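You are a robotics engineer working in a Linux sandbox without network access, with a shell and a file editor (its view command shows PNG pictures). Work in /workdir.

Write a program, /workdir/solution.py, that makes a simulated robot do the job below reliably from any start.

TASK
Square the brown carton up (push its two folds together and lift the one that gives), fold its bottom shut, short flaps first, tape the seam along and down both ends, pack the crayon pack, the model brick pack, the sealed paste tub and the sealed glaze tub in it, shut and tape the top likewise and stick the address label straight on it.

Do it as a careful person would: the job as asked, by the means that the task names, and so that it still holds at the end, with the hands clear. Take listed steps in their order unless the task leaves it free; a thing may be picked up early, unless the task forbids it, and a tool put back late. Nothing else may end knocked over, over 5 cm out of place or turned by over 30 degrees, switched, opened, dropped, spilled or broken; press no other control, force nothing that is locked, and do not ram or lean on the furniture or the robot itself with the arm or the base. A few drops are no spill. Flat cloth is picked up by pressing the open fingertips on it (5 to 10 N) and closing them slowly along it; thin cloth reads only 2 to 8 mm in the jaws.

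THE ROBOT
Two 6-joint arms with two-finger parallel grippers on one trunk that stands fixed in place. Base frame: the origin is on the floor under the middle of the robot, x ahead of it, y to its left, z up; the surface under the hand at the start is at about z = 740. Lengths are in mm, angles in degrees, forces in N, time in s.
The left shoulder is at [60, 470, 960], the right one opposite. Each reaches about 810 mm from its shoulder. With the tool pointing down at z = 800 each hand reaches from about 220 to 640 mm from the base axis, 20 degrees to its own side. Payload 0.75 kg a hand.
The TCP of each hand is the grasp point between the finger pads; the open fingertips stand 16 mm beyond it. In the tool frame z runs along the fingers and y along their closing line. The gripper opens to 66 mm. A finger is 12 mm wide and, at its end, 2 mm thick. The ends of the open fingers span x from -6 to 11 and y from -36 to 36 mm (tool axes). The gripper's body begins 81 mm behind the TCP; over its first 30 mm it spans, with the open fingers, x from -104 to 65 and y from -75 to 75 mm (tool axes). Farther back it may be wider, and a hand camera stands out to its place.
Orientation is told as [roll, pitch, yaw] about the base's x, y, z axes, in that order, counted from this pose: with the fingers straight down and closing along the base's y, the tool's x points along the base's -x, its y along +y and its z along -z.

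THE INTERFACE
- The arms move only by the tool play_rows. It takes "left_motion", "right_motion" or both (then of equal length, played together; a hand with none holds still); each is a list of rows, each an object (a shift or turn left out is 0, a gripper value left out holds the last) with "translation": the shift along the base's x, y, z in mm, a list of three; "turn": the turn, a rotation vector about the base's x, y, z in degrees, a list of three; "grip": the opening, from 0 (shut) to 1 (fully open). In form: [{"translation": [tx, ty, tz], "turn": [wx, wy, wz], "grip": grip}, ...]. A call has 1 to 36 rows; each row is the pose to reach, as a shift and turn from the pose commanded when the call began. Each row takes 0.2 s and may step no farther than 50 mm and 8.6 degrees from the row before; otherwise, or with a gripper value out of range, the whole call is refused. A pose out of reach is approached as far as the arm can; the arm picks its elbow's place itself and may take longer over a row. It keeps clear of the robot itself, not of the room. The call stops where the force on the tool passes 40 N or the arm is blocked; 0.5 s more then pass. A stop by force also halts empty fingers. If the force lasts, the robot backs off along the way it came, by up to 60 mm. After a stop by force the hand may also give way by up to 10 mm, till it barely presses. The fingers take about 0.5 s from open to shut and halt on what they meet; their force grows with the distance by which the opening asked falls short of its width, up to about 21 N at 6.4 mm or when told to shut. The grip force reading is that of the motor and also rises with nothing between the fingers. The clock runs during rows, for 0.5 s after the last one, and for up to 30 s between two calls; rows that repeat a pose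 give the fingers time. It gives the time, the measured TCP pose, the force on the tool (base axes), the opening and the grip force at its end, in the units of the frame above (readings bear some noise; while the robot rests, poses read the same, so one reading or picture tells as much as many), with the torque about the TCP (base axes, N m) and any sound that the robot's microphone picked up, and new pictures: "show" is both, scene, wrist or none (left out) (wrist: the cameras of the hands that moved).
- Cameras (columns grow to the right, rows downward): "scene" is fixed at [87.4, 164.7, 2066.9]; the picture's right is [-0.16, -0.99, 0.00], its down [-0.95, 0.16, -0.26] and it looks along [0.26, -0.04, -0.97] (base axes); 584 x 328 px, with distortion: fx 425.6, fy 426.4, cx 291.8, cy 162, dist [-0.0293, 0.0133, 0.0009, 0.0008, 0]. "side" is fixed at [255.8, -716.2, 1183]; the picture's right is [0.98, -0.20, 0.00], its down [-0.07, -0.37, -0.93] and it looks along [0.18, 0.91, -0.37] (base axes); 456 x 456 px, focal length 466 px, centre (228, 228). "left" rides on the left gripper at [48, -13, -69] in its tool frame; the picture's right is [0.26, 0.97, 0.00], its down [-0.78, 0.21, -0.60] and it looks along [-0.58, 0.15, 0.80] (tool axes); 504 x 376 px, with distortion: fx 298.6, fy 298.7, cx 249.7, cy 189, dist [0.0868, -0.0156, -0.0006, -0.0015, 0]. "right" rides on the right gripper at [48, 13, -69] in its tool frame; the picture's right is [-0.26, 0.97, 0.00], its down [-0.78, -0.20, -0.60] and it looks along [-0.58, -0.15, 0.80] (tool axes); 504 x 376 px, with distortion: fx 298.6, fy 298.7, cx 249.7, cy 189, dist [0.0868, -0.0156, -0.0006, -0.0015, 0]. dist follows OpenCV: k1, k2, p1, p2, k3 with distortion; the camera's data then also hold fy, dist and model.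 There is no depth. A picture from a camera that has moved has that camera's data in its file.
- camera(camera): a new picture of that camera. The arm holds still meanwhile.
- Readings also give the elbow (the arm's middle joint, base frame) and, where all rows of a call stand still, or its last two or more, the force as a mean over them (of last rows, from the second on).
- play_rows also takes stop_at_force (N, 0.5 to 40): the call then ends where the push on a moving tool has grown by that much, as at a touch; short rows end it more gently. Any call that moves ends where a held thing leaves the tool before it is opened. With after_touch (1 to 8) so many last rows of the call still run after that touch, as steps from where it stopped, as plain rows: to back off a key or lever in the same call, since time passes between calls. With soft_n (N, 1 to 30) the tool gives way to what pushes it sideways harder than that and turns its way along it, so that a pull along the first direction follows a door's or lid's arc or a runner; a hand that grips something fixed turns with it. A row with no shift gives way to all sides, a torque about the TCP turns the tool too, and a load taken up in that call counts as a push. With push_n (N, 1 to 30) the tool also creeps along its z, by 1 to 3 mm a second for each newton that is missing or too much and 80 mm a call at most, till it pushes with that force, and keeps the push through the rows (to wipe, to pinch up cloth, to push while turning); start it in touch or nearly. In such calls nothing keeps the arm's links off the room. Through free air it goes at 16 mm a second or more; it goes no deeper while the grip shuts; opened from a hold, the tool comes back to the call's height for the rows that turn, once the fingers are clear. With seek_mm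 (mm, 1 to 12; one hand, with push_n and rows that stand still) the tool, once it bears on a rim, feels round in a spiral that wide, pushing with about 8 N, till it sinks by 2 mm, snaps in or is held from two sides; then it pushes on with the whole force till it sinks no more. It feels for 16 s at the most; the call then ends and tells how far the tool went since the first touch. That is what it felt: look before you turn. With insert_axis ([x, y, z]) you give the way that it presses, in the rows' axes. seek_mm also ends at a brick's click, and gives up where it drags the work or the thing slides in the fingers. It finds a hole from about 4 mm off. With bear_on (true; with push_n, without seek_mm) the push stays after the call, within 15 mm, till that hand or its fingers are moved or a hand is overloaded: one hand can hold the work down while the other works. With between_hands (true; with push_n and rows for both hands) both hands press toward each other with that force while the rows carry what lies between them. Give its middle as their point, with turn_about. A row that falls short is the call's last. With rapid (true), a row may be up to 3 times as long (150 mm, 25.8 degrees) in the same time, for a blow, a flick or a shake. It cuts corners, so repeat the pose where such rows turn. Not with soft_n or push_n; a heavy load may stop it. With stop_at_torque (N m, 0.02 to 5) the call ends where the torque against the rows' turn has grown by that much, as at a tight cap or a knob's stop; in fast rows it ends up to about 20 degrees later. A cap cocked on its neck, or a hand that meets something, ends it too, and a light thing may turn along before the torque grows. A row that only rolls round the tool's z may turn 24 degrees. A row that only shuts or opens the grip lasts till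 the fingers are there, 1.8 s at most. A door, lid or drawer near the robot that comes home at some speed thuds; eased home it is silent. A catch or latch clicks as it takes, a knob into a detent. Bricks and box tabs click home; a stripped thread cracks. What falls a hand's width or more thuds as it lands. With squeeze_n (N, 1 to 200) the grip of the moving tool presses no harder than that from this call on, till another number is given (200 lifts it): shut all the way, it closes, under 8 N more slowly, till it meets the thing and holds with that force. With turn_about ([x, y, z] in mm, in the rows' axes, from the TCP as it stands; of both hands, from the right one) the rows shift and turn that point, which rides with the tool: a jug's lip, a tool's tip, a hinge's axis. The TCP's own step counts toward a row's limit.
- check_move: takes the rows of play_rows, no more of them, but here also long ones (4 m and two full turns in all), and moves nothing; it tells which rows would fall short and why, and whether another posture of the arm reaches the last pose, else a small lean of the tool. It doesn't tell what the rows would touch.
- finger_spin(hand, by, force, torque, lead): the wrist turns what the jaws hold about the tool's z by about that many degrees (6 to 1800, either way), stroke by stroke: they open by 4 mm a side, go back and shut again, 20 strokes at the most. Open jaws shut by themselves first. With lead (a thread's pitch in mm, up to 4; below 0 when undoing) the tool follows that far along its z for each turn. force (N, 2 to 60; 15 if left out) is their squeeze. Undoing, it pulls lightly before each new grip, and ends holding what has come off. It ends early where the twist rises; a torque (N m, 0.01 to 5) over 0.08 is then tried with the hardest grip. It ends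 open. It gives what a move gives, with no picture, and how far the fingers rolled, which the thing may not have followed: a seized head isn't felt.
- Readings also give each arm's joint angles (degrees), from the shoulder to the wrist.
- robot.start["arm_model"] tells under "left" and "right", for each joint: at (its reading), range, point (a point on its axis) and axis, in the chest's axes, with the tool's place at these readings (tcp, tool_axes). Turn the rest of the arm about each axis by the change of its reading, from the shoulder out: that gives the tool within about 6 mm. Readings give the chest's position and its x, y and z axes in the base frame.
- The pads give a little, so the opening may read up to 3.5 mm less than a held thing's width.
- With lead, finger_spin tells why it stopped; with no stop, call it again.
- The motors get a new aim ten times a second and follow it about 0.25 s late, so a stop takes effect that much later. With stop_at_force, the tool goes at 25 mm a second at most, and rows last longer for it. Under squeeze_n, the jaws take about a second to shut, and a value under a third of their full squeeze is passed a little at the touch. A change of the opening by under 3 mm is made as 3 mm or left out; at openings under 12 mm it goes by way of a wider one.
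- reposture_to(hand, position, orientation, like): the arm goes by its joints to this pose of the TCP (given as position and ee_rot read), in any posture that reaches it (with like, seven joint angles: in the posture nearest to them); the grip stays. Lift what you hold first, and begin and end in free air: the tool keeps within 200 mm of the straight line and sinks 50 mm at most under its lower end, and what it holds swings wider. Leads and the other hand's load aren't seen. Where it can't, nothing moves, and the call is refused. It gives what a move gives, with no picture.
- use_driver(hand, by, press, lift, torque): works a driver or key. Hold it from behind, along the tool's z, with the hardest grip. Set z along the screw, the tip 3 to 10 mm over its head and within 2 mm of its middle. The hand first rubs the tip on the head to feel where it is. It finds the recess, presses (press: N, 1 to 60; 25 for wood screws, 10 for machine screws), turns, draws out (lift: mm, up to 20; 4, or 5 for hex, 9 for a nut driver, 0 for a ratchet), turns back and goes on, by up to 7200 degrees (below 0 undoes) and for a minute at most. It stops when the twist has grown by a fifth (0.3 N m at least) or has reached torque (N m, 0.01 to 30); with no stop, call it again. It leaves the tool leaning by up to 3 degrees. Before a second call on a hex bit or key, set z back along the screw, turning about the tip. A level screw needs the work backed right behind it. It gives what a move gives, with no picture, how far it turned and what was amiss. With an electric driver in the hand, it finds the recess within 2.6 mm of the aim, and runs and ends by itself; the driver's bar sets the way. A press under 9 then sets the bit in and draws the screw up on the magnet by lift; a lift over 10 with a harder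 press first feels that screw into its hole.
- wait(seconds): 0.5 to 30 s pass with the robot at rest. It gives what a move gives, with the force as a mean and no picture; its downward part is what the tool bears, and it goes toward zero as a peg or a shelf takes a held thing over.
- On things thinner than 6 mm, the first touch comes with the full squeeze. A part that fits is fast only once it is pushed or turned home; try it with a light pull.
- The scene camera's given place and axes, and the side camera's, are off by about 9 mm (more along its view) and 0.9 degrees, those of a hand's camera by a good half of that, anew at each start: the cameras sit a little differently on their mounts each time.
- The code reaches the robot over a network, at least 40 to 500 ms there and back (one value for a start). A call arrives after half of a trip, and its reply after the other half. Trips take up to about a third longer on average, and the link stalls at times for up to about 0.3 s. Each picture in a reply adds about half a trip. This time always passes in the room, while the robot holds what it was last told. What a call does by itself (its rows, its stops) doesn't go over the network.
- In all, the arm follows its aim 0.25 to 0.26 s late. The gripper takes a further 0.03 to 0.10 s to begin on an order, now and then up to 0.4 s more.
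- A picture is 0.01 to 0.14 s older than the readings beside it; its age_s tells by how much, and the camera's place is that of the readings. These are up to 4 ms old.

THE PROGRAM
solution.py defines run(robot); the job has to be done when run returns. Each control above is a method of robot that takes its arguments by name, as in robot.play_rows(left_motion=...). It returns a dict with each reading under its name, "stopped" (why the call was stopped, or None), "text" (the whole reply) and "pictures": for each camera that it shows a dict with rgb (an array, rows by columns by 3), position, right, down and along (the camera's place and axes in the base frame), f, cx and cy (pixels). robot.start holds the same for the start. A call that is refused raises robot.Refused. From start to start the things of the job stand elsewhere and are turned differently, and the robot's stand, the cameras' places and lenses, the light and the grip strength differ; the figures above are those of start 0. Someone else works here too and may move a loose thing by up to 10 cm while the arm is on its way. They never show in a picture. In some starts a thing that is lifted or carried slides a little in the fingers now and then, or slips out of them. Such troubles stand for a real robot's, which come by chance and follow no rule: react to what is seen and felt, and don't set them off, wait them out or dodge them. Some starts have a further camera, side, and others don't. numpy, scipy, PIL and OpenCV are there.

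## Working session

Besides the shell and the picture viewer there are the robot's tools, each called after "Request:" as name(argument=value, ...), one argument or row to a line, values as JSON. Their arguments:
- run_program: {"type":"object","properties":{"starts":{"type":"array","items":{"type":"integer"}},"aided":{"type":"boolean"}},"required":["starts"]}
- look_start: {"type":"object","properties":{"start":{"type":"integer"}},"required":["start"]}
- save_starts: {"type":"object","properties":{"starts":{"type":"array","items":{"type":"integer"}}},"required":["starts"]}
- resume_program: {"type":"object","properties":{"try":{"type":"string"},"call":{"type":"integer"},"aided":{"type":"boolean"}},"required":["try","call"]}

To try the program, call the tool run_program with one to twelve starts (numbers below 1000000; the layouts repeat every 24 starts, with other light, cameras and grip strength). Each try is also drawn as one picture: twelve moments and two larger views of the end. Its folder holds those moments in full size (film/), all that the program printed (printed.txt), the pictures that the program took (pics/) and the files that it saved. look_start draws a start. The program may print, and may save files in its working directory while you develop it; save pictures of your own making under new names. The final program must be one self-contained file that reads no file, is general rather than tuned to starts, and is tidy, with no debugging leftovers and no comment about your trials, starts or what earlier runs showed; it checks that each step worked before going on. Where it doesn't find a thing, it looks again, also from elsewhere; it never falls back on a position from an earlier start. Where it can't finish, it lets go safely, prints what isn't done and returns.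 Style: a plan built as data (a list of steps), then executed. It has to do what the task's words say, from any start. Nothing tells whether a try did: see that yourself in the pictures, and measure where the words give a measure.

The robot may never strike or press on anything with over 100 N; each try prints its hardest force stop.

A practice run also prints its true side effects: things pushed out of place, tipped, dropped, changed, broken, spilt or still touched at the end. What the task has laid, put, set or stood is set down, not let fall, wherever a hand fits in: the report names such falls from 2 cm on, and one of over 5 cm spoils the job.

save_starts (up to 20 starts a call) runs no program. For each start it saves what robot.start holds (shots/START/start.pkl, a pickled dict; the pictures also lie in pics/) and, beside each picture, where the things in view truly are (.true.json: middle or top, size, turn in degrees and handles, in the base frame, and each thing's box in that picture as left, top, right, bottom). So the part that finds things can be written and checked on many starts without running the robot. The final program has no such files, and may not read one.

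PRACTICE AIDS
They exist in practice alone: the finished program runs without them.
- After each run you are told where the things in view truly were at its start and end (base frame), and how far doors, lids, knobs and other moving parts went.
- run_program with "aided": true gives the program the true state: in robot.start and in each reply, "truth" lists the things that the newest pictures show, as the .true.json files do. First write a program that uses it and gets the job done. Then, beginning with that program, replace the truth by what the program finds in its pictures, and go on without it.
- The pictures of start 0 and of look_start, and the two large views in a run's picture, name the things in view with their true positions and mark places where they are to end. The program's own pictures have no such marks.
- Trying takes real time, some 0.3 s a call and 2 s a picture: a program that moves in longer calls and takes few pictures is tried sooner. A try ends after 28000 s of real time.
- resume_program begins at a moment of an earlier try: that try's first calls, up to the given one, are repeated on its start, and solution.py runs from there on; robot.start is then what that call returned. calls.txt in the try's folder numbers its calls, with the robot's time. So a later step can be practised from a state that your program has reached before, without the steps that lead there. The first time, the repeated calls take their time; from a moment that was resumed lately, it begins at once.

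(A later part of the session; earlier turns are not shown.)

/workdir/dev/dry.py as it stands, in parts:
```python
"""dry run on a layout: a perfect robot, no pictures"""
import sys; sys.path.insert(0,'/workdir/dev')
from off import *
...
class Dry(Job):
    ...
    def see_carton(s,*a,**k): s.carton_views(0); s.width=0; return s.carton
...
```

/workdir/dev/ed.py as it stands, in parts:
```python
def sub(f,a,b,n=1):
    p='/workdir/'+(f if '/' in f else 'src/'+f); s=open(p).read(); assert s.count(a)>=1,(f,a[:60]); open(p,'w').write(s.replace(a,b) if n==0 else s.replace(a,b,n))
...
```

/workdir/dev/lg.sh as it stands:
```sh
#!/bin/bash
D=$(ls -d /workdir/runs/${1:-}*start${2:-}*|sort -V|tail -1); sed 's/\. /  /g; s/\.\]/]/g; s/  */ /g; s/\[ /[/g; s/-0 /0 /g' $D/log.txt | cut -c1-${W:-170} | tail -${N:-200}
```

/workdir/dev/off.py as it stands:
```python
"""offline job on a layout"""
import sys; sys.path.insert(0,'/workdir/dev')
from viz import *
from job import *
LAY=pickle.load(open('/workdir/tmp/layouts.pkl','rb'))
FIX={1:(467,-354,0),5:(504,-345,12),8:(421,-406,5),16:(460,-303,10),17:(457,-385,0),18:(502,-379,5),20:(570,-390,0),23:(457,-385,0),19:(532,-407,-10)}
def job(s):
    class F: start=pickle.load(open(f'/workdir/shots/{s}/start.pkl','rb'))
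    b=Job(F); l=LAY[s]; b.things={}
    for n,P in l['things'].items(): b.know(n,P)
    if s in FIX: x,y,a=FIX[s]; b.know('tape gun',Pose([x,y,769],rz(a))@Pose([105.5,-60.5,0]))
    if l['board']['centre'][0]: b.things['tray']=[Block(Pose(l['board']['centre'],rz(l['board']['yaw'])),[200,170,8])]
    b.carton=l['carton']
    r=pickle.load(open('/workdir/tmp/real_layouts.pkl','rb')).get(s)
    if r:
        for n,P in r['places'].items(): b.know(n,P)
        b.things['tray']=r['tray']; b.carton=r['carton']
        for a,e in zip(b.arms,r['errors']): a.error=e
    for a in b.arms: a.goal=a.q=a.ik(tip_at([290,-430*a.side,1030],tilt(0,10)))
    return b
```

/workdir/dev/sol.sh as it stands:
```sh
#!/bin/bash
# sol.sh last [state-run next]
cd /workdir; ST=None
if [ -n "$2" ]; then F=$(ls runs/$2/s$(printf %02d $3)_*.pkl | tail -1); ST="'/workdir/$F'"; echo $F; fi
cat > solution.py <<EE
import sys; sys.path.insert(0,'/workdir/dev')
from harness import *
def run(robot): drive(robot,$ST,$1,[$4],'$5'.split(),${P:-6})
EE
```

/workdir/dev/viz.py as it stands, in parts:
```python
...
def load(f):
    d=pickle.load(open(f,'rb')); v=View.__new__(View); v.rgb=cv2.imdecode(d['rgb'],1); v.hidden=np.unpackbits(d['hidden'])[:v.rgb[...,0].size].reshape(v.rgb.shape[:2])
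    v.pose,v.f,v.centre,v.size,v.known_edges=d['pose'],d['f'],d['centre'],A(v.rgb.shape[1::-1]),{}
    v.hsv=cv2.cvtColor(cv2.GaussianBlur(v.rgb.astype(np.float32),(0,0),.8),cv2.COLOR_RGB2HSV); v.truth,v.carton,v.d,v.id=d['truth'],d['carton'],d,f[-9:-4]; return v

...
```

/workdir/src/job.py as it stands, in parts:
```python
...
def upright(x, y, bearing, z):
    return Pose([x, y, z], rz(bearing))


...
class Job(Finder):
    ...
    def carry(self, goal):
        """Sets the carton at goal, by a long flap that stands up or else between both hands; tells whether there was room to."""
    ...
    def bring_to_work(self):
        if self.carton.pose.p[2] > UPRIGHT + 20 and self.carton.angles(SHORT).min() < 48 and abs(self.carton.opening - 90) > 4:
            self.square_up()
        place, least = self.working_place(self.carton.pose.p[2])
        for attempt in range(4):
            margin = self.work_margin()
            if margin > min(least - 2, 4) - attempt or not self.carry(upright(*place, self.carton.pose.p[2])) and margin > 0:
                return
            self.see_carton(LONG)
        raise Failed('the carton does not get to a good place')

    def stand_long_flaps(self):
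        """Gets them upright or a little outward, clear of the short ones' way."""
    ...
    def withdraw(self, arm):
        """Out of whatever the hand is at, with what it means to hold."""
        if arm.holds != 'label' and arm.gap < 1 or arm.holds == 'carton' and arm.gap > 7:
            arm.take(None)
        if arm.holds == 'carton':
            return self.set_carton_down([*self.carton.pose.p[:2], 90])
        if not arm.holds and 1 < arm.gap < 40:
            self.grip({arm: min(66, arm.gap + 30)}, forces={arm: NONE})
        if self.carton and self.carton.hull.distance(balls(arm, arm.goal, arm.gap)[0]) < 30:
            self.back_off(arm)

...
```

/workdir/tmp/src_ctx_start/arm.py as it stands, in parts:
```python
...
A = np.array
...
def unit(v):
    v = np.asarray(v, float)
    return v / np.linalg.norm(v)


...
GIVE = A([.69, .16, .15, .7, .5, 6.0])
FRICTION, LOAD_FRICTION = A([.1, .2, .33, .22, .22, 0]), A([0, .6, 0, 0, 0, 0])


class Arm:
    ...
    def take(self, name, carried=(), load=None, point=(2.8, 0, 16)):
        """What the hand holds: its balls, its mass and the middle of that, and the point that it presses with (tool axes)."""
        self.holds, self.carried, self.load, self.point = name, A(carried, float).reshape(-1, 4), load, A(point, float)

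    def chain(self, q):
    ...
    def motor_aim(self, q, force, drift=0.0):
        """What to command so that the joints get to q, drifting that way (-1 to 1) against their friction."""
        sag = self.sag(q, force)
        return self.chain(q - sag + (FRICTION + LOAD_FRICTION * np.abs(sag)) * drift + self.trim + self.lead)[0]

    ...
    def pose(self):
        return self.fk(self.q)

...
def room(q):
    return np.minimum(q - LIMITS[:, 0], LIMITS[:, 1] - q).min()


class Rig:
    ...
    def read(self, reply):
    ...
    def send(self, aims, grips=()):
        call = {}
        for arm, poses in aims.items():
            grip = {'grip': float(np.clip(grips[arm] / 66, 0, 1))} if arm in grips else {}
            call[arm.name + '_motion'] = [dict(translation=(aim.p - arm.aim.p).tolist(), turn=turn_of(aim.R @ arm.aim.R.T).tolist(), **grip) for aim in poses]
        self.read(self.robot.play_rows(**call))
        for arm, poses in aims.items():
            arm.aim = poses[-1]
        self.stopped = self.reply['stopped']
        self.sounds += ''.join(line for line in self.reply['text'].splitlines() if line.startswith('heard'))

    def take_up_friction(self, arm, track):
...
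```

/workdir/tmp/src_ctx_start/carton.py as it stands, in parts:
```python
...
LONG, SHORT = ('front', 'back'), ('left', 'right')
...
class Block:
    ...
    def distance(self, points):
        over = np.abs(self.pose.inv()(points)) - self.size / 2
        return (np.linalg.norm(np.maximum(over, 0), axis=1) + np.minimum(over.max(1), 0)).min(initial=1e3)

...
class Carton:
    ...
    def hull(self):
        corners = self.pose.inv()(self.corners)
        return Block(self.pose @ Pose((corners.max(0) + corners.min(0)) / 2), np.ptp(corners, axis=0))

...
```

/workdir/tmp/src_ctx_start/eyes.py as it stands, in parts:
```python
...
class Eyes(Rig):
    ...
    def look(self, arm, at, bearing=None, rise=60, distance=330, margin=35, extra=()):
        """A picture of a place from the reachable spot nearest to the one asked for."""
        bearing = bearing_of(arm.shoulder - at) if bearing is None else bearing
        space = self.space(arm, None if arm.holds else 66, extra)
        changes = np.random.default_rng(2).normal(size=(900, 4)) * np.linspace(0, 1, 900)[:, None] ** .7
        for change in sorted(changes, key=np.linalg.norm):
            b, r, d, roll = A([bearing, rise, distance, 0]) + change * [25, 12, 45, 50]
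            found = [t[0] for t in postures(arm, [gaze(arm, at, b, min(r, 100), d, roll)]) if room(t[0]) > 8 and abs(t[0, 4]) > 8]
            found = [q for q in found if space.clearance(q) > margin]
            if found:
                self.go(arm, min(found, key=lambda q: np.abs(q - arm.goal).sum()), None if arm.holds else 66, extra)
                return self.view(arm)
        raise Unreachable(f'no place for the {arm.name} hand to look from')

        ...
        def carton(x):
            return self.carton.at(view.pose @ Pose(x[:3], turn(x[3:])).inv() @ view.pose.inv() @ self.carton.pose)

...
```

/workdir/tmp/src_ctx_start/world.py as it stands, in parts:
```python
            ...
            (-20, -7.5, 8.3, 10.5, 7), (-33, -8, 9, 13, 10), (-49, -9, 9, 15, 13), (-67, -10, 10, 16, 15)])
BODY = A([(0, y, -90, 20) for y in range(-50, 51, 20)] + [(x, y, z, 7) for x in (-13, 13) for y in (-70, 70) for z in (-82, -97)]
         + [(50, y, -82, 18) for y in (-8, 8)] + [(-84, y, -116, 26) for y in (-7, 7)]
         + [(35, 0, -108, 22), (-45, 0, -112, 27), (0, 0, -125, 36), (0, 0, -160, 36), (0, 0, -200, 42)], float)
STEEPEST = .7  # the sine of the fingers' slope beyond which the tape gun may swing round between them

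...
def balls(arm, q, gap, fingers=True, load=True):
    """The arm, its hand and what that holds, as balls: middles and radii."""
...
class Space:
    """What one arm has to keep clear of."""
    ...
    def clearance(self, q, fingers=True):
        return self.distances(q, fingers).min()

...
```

```bash
cd /workdir; W=150 dev/lg.sh 122 288 | sed 's/ c \[.*//' | head -60
```

```text
29 tape @970 97MB 0s
 camera [-0.2 2 0.4] [0 0 -0.3]
 grip 973 pitch 1.4 roll 0.5 [-10.5 -1.1 2.8] share 0.65/54 err [-2.9 -3.7 0.5] [-2.9 -4.3 1.4]
 978 want [-160 0 18] -55 read [-160 1 18] -55 true [-158 1 18] -55 st0 g21.8
 camera [-0.1 2.3 0.4] [0 0 -0.4]
 grip 979 pitch 1.6 roll -1.3 [-9.7 -0.7 2.6] share 0.63/57 err [-3.6 -2.4 0.4] [-4.2 -4.6 0.1]
 984 want [-139 0 -46] -55 read [-140 1 -47] -55 true [-137 0 -48] -55 st0 g21.8
 987 want [-125 0 -46] -55 read [-128 -1 -46] -55 true [-126 -4 -47] -54 st-1 g21.8
 990 want [-125 0 -46] -55 read [-128 -2 -46] -55 true [-126 -2 -48] -54 st-1 g21.8
 993 want [-125 0 -46] -55 read [-126 -1 -45] -55 true [-126 -2 -51] -53 st-1 g21.8 rip
 996 want [-125 0 -46] -55 read [-122 0 -44] -55 true [-126 -2 -58] -51 st0 g22.6 snap, rip
 999 want [-125 0 -37] -57 read [-118 1 -36] -57 true [-125 -2 -59] -50 st0 g23.3
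 1002 want [-125 0 -27] -60 read [-116 2 -28] -60 true [-126 -1 -60] -50 st1 g24.1
 1005 want [-125 0 -16] -63 read [-116 3 -18] -62 true [-125 0 -50] -52 st1 g24.4
 1008 want [-125 0 -6] -66 read [-116 3 -11] -64 true [-126 1 -47] -53 st1 g24.4 snap, rip
 1011 want [-125 0 2] -66 read [-116 2 -2] -65 true [-126 0 -39] -53 st1 g24.4 rip
 1014 want [-125 0 7] -66 read [-117 2 2] -65 true [-126 0 -35] -53 st1 g24.4
 1017 want [-125 0 12] -66 read [-116 3 8] -65 true [-126 0 -29] -53 st1 g24.4
 1020 want [-125 0 17] -66 read [-116 3 13] -65 true [-125 2 -22] -54 st1 g24.4
 1023 want [-125 0 22] -66 read [-116 3 19] -65 true [-126 0 -18] -53 st1 g24.4 rip
 1026 want [-125 0 27] -66 read [-116 3 25] -65 true [-126 0 -12] -54 st1 g24.4
 1029 want [-125 0 32] -66 read [-116 2 28] -65 true [-126 0 -10] -54 st1 g24.4
 1032 want [-125 0 37] -66 read [-113 2 41] -67 true [-120 -1 4] -56 st1 g24.4 rip
 OFF 1033 right [-3 19 0] [-4 25 135 -22 -74 76]
 1035 want [-125 0 42] -66 read [-105 6 46] -67 true [-111 0 11] -57 st1 g24.4
 1038 want [-118 0 13] -45 read [-105 1 23] -48 true [-110 2 10] -44 st1 g22.6
 1041 want [-112 0 12] -25 read [-106 0 14] -26 true [-105 2 12] -27 st1 g21.8
 1044 want [-108 0 12] -5 read [-105 2 9] -5 true [-92 4 10] -10 st1 g22.6
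 1047 want [-98 0 12] 1 read [-99 2 11] 1 true [-84 4 11] -4 st1 g22.6 rip
 1050 want [-70 0 12] 1 read [-73 0 11] 1 true [-57 3 11] -4 st1 g22.6 rip
 1053 want [-70 0 12] 1 read [-73 0 11] 1 true [-57 3 11] -4 st1 g22.9
 1062 want [-70 0 12] 1 read [-72 1 11] 1 true [-56 0 11] -4 st0 g22.9
 1065 want [-70 0 12] 1 read [-73 1 11] 1 true [-56 1 11] -4 st0 g22.9
 1068 want [-70 0 12] 1 read [-73 1 10] 1 true [-57 1 10] -4 st0 g22.9
 1071 want [-30 0 12] 8 read [-25 1 10] 6 true [-1 1 11] -2 st0 g23.3 rip, rip
 1074 want [20 0 12] 10 read [27 1 11] 7 true [52 1 12] -1 st0 g23.3 rip, rip
 1077 want [60 0 12] 12 read [67 -1 12] 9 true [89 -1 12] 2 st0 g23.3 rip
 1080 want [90 0 12] 16 read [96 0 12] 14 true [93 1 12] 14 st-1 g21.8
 1083 want [106 0 12] 30 read [124 6 4] 25 true [121 5 3] 25 st-1 g21.8 rip
 1086 want [123 0 10] 38 read [138 4 2] 34 true [138 2 1] 33 st-1 g21.8
 1089 want [132 0 0] 48 read [138 1 -4] 46 true [135 0 -5] 46 st-1 g21.8
 1092 want [132 0 -3] 63 read [136 -1 -7] 61 true [133 0 -8] 61 st-1 g21.8
 1096 want [132 0 -6] 78 read [135 0 -12] 76 true [132 1 -14] 75 st-1 g21.8
 1100 want [125 0 -6] 78 read [128 0 -7] 77 true [126 -1 -11] 75 st-2 g21.8
 1104 want [125 0 -6] 78 read [121 -3 -5] 78 true [126 -4 -20] 72 st-1 g22.6
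 1108 want [125 0 -20] 78 read [120 -3 -20] 78 true [125 -6 -37] 72 st-1 g22.9
 1112 want [125 0 -34] 77 read [120 -5 -30] 77 true [126 -11 -48] 71 st-1 g22.9
 1116 want [125 0 -46] 76 read [119 -5 -43] 77 true [125 -14 -61] 70 st-1 g22.9
 1120 want [127 0 -46] 60 read [118 -6 -45] 61 true [132 -11 -63] 53 st-1 g23.3
 1124 want [127 0 -46] 50 read [116 -5 -44] 51 true [131 -10 -58] 45 st-2 g23.3
 1127 want [127 0 -46] 44 read [116 -5 -45] 46 true [132 -10 -57] 39 st-2 g23.3
 1130 want [127 0 -46] 38 read [115 -6 -44] 40 true [133 -10 -55] 33 st-2 g23.3
 1133 want [127 0 -46] 32 read [116 -6 -45] 34 true [135 -9 -53] 27 st-2 g23.3 snap
 1136 want [150 0 -41] 30 read [156 1 -44] 29 true [177 -4 -51] 22 st-3 g23.3
 1139 want [150 0 -41] 30 read [156 0 -43] 29 true [177 -4 -50] 22 st-2 g23.3
 1144 want [150 0 30] 30 read [157 0 29] 29 true [176 -4 22] 22 st-2 g22.9
 1147 want [0 0 80] 0 read [5 -3 82] -1 true [7 -7 81] -2 st-2 g21.8
```

```bash
cd /workdir; python3 - <<'E'
import sys; sys.path.insert(0,'/workdir/dev')
from ed import *
w=open('src/world.py').read()
i=w.index('BODY = A(['); j=w.index('STEEPEST')
body=w[i:j]; open('src/world.py','w').write(w[:i]+w[j:])
sub('arm.py','''FRICTION, LOAD_FRICTION = A([.1, .2, .33, .22, .22, 0]), A([0, .6, 0, 0, 0, 0])
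''','''FRICTION, LOAD_FRICTION = A([.1, .2, .33, .22, .22, 0]), A([0, .6, 0, 0, 0, 0])
# The gripper's body as balls in the tool's axes, and the x and z of the front edge of the bench that the arms stand on.
'''+body+'''BENCH_EDGE = A([180, 835])


def off_bench(aim):
    """The robot won't follow an aim at which, by its own reckoning, the hand meets the bench."""
    over = aim(BODY[:, :3])[:, ::2] - BENCH_EDGE
    gaps = np.linalg.norm(np.maximum(over, 0), axis=1) + np.minimum(over.max(1), 0) - BODY[:, 3]
    over = over[gaps.argmin()]
    way = np.maximum(over, 0) if over.max() > 0 else over == over.max()
    return aim + np.insert(unit(way), 1, 0) * max(0, 1 - gaps.min())
''')
sub('arm.py','return self.chain(q - sag + (FRICTION + LOAD_FRICTION * np.abs(sag)) * drift + self.trim + self.lead)[0]',
 'return off_bench(self.chain(q - sag + (FRICTION + LOAD_FRICTION * np.abs(sag)) * drift + self.trim + self.lead)[0])')
sub('arm.py','''        self.stopped = self.reply['stopped']
        self.sounds += ''.join(line for line in self.reply['text'].splitlines() if line.startswith('heard'))
''','''        lines = self.reply['text'].splitlines()
        self.stopped = self.reply['stopped'] or ''.join(line for line in lines if 'out of reach' in line)
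        self.sounds += ''.join(line for line in lines if line.startswith('heard'))
''')
sub('eyes.py','if room(t[0]) > 8 and abs(t[0, 4]) > 8]','if room(t[0]) > 8 and abs(t[0, 4]) > 8 and t[0, 2] < 150]')
sub('job.py','if self.carton and self.carton.hull.distance(balls(arm, arm.goal, arm.gap)[0]) < 30:','if arm.force.any() or self.carton and self.carton.hull.distance(balls(arm, arm.goal, arm.gap)[0]) < 30:')
sub('job.py','''            if margin > min(least - 2, 4) - attempt or not self.carry(upright(*place, self.carton.pose.p[2])) and margin > 0:
                return
            self.see_carton(LONG)
''','''            if margin > min(least - 2, 4) - attempt:
                return
            if self.carry(upright(*place, self.carton.pose.p[2])):
                self.see_carton(LONG)
            elif margin > 0:
                return
            else:
                self.stand_long_flaps()
''')
E
cat src/carton.py; cat > tmp/an_pry.py <<'E'
import glob,numpy as np
E
```

```text
from arm import *

# ---------------------------------------------------------------- the carton

BOARD, FLAP = 3.3, 76.0
LENGTH, WIDTH, HEIGHT = 226.6, 156.6, 104.6
TOP, FLOOR = HEIGHT / 2, 2 * BOARD - HEIGHT / 2
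WALLS = {'left': (False, 1), 'right': (False, -1), 'back': (True, 1), 'front': (True, -1)}
LONG, SHORT = ('front', 'back'), ('left', 'right')
ENDS = {'top': 1, 'bottom': -1}
CORNERS = A([(x, y, z) for x in (-.5, .5) for y in (-.5, .5) for z in (-.5, .5)])


def border(points):
    """A face's lines, anticlockwise as seen from outside: start, end and a point within."""
    return np.stack([points, np.roll(points, -1, 0), np.broadcast_to(points.mean(0), points.shape)], 1)


class Block:
    def __init__(self, pose, size):
        self.pose, self.size = pose, A(size, float)

    @property
    def corners(self):
        return self.pose(CORNERS * self.size)

    def rim(self, spacing=12):
        """Points along its edges."""
        corners = self.corners
        edges = [(corners[i], corners[i | bit]) for i in range(8) for bit in (1, 2, 4) if not i & bit]
        return np.vstack([np.linspace(a, b, int(np.linalg.norm(b - a) / spacing) + 2) for a, b in edges])

    def distance(self, points):
        over = np.abs(self.pose.inv()(points)) - self.size / 2
        return (np.linalg.norm(np.maximum(over, 0), axis=1) + np.minimum(over.max(1), 0)).min(initial=1e3)

    @property
    def borders(self):
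        """Those of its two faces across y; each face's low one comes first."""
        return np.vstack([border(self.corners[face]) for face in ([0, 4, 5, 1], [6, 2, 3, 7])])


class Carton:
    """Its frame lies in its middle: x along the long walls toward the left one, z toward the top."""

    def __init__(self, pose, opening=90.0, flaps=None):
        self.pose, self.opening = pose, opening
        self.flaps = dict(flaps or {(w, e): 0.0 for w in WALLS for e in ENDS})

    def at(self, pose):
        return Carton(pose, self.opening, self.flaps)

    def opened(self, opening):
        """At another opening, with the front wall where it is."""
        other = Carton(self.pose, opening, self.flaps)
        return other.at(self.pose + (self.wall('front').p - other.wall('front').p))

    def turned_over(self):
        """The same carton with its ends, and its long walls, named the other way round."""
        swap = {'top': 'bottom', 'bottom': 'top', 'front': 'back', 'back': 'front'}
        return Carton(self.pose @ Pose(R=rx(180)), 180 - self.opening, {(swap.get(w, w), swap[e]): a for (w, e), a in self.flaps.items()})

    def resting(self, roll=0):
        """On the table, rolled about its long axis to the nearest quarter turn and then on by roll."""
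        R = self.pose.R
        carton = self.at(Pose(self.pose.p, rz(bearing_of(R[:, 0])) @ rx(90 * round(bearing_of(R[2, ::-1]) / 90) + roll)))
        return carton.at(carton.pose + (TABLE - carton.corners[:, 2].min()) * Z)

    def set(self, walls, angle):
        self.flaps.update({(wall, 'top'): angle for wall in walls})

    def angles(self, walls):
        return A([self.flaps[wall, 'top'] for wall in walls])

    @property
    def corners(self):
        return np.vstack([block.corners for block in self.blocks().values()])

    @property
    def hull(self):
        corners = self.pose.inv()(self.corners)
        return Block(self.pose @ Pose((corners.max(0) + corners.min(0)) / 2), np.ptp(corners, axis=0))

    @property
    def footprint(self):
        hull = self.hull
        return Block(hull.pose, hull.size + 400 * np.abs(hull.pose.R[2]).round())

    def wall(self, name):
        """The middle of its inner face; x along it, y outward, z toward the top."""
        long, side = WALLS[name]
        across = rz(180 - self.opening)[:, 0]
        if long:
            return self.pose @ Pose(side * 75 * across, rz(90 - 90 * side))
        return self.pose @ Pose(side * 110 * X, rz(90 - self.opening - 90 * side))

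    def flap(self, name, end, angle=None):
        """The middle of its crease; x along the crease, y outward, z toward its free edge."""
        angle = self.flaps[name, end] if angle is None else angle
        height = 50.6 if name in LONG else 46.7
        return self.wall(name) @ Pose(R=ry(90 - 90 * ENDS[end])) @ Pose([0, BOARD / 2, height], rx(angle))

    def leaf(self, name, end, angle=None):
        return Block(self.flap(name, end, angle) @ Pose([0, 0, FLAP / 2]), [213.2 if name in LONG else 143.2, BOARD, FLAP])

    def blocks(self):
        found = {}
        for name in WALLS:
            found[name] = Block(self.wall(name) @ Pose([0, BOARD / 2, 0]), [220, BOARD, 101.2] if name in LONG else [150, BOARD, 93.4])
            for end in ENDS:
                found[name, end] = self.leaf(name, end)
        return found

    def shape(self, like=None):
        """Its lines, without those along folds that lie flat in like, and the blocks that may hide them."""
        like, blocks, lines = like or self, self.blocks(), []
        for key, block in blocks.items():
            if key in WALLS:
                plain = [k for k, end in ((0, 'bottom'), (2, 'top')) if abs(like.flaps[key, end]) < 20]
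                plain += [1 if key in LONG else 3] if like.opening < 20 else []
            else:
                plain = [0] if abs(like.flaps[key]) < 20 else []
            lines.append(np.delete(block.borders, plain + [4 + (4 - k) % 4 for k in plain], 0))
        return np.vstack(lines), list(blocks.values())
```

```bash
cd /workdir; cat > tmp/an_knock.py <<'E'
import sys; sys.path.insert(0,'/workdir/dev')
import os; os.chdir('/workdir/tmp')
from harness import *
import glob
def show(run,st,name,lo,hi):
    b=pickle.load(open(glob.glob('/workdir/runs/%s/s%02d_*.pkl'%(run,st))[0],'rb')); arm=b.L; arm.take(None)
    T=np.loadtxt('/workdir/runs/%s/track.txt'%run); T=T[(T[:,0]>=lo)&(T[:,0]<=hi)&(T[:,1]==-1)]
    for s,t in zip(T,T[1:]):
        sp=Space(arm,b.things[name],None,66)
        print(int(t[0]),t[3:9].round(),t[9:15].round(1),arm.fk(t[3:9]).p.round(),'least %.0f'%min(sp.clearance(s[3:9]+(t[3:9]-s[3:9])*u) for u in np.linspace(0,1,30)))
show('121_start295',21,'glaze tub',662,677); show('121_start302',18,'crayon pack',548,562)
# where would off_bench act?
for run in sorted(glob.glob('/workdir/runs/121_start*')):
    b=pickle.load(open(sorted(glob.glob(run+'/s*.pkl'))[-1],'rb')); T=np.loadtxt(run+'/track.txt'); out=[]
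    for t in T:
        arm=b.L if t[1]<0 else b.R; aim=arm.chain(t[3:9]-t[27:33]+t[21:27])[0]; d=off_bench(aim).p-aim.p
        if np.abs(d).max()>0: out.append('%d%s%s'%(t[0],arm.name[0],d.round()))
    print(run[-3:],*out)
E
python3 tmp/an_knock.py
```

```text
665 [ 50.  16.  90.  -4.  89. -13.] [ 0.1  0.1 -0.6 -0.  -0.   0.2] [306. 185. 954.] least 150
668 [ 63.  -9. 128. -15.  52.  31.] [-0.1 -0.1 -0.2  0.   0.  -0.2] [231. 209. 924.] least 139
671 [ 63.  -9. 128. -15.  52.  31.] [ 0.1 -0.1 -0.1 -0.3 -0.1  0.3] [231. 209. 924.] least 139
672 [  34.   23.  106.   23.   60. -117.] [-0.1 -0.   0.2  0.   0.1 -0.2] [341. 192. 843.] least 44
674 [  34.   23.  106.   23.   60. -117.] [ 0.   0.2 -0.1 -0.2  0.1  0.2] [341. 192. 843.] least 44
675 [  34.   23.  106.   23.   60. -117.] [-0.   0.  -0.2  0.1 -0.1 -0. ] [341. 192. 843.] least 44
554 [ 20. -52. 152.   5.  67.   2.] [ 0.1  0.  -0.3 -0.1 -0.1 -0. ] [187. 410. 943.] least 179
557 [ 20. -52. 152.   5.  67.   2.] [-0.   0.  -0.2 -0.   0.  -0.2] [187. 410. 943.] least 179
558 [ 12.  -1. 141.   1.  40.  92.] [-0.1 -0.1  0.2 -0.   0.  -0.6] [305. 417. 832.] least 49
560 [ 12.  -1. 141.   1.  40.  92.] [ 0.2  0.2 -0.2 -0.2  0.2  0.5] [305. 417. 832.] least 49
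288 174l[3. 0. 0.] 178l[3. 0. 0.]
292
295
299
300
302
```

```bash
cd /workdir; OMP_NUM_THREADS=1 python3 dev/dry.py 0; P=4 dev/sol.sh 99
```

```text
0 50s 588 [483.  29.  -1.] 7 | [483.  29.   0.] 7 | [421. -56.] 10 | [ 412. -123.  113.] 8 | put_back:-59 r405 tilt | [363.   3.  93.] 8 | [354.  12.  90.] 12 | [ 425. -113.  114.] 5
```

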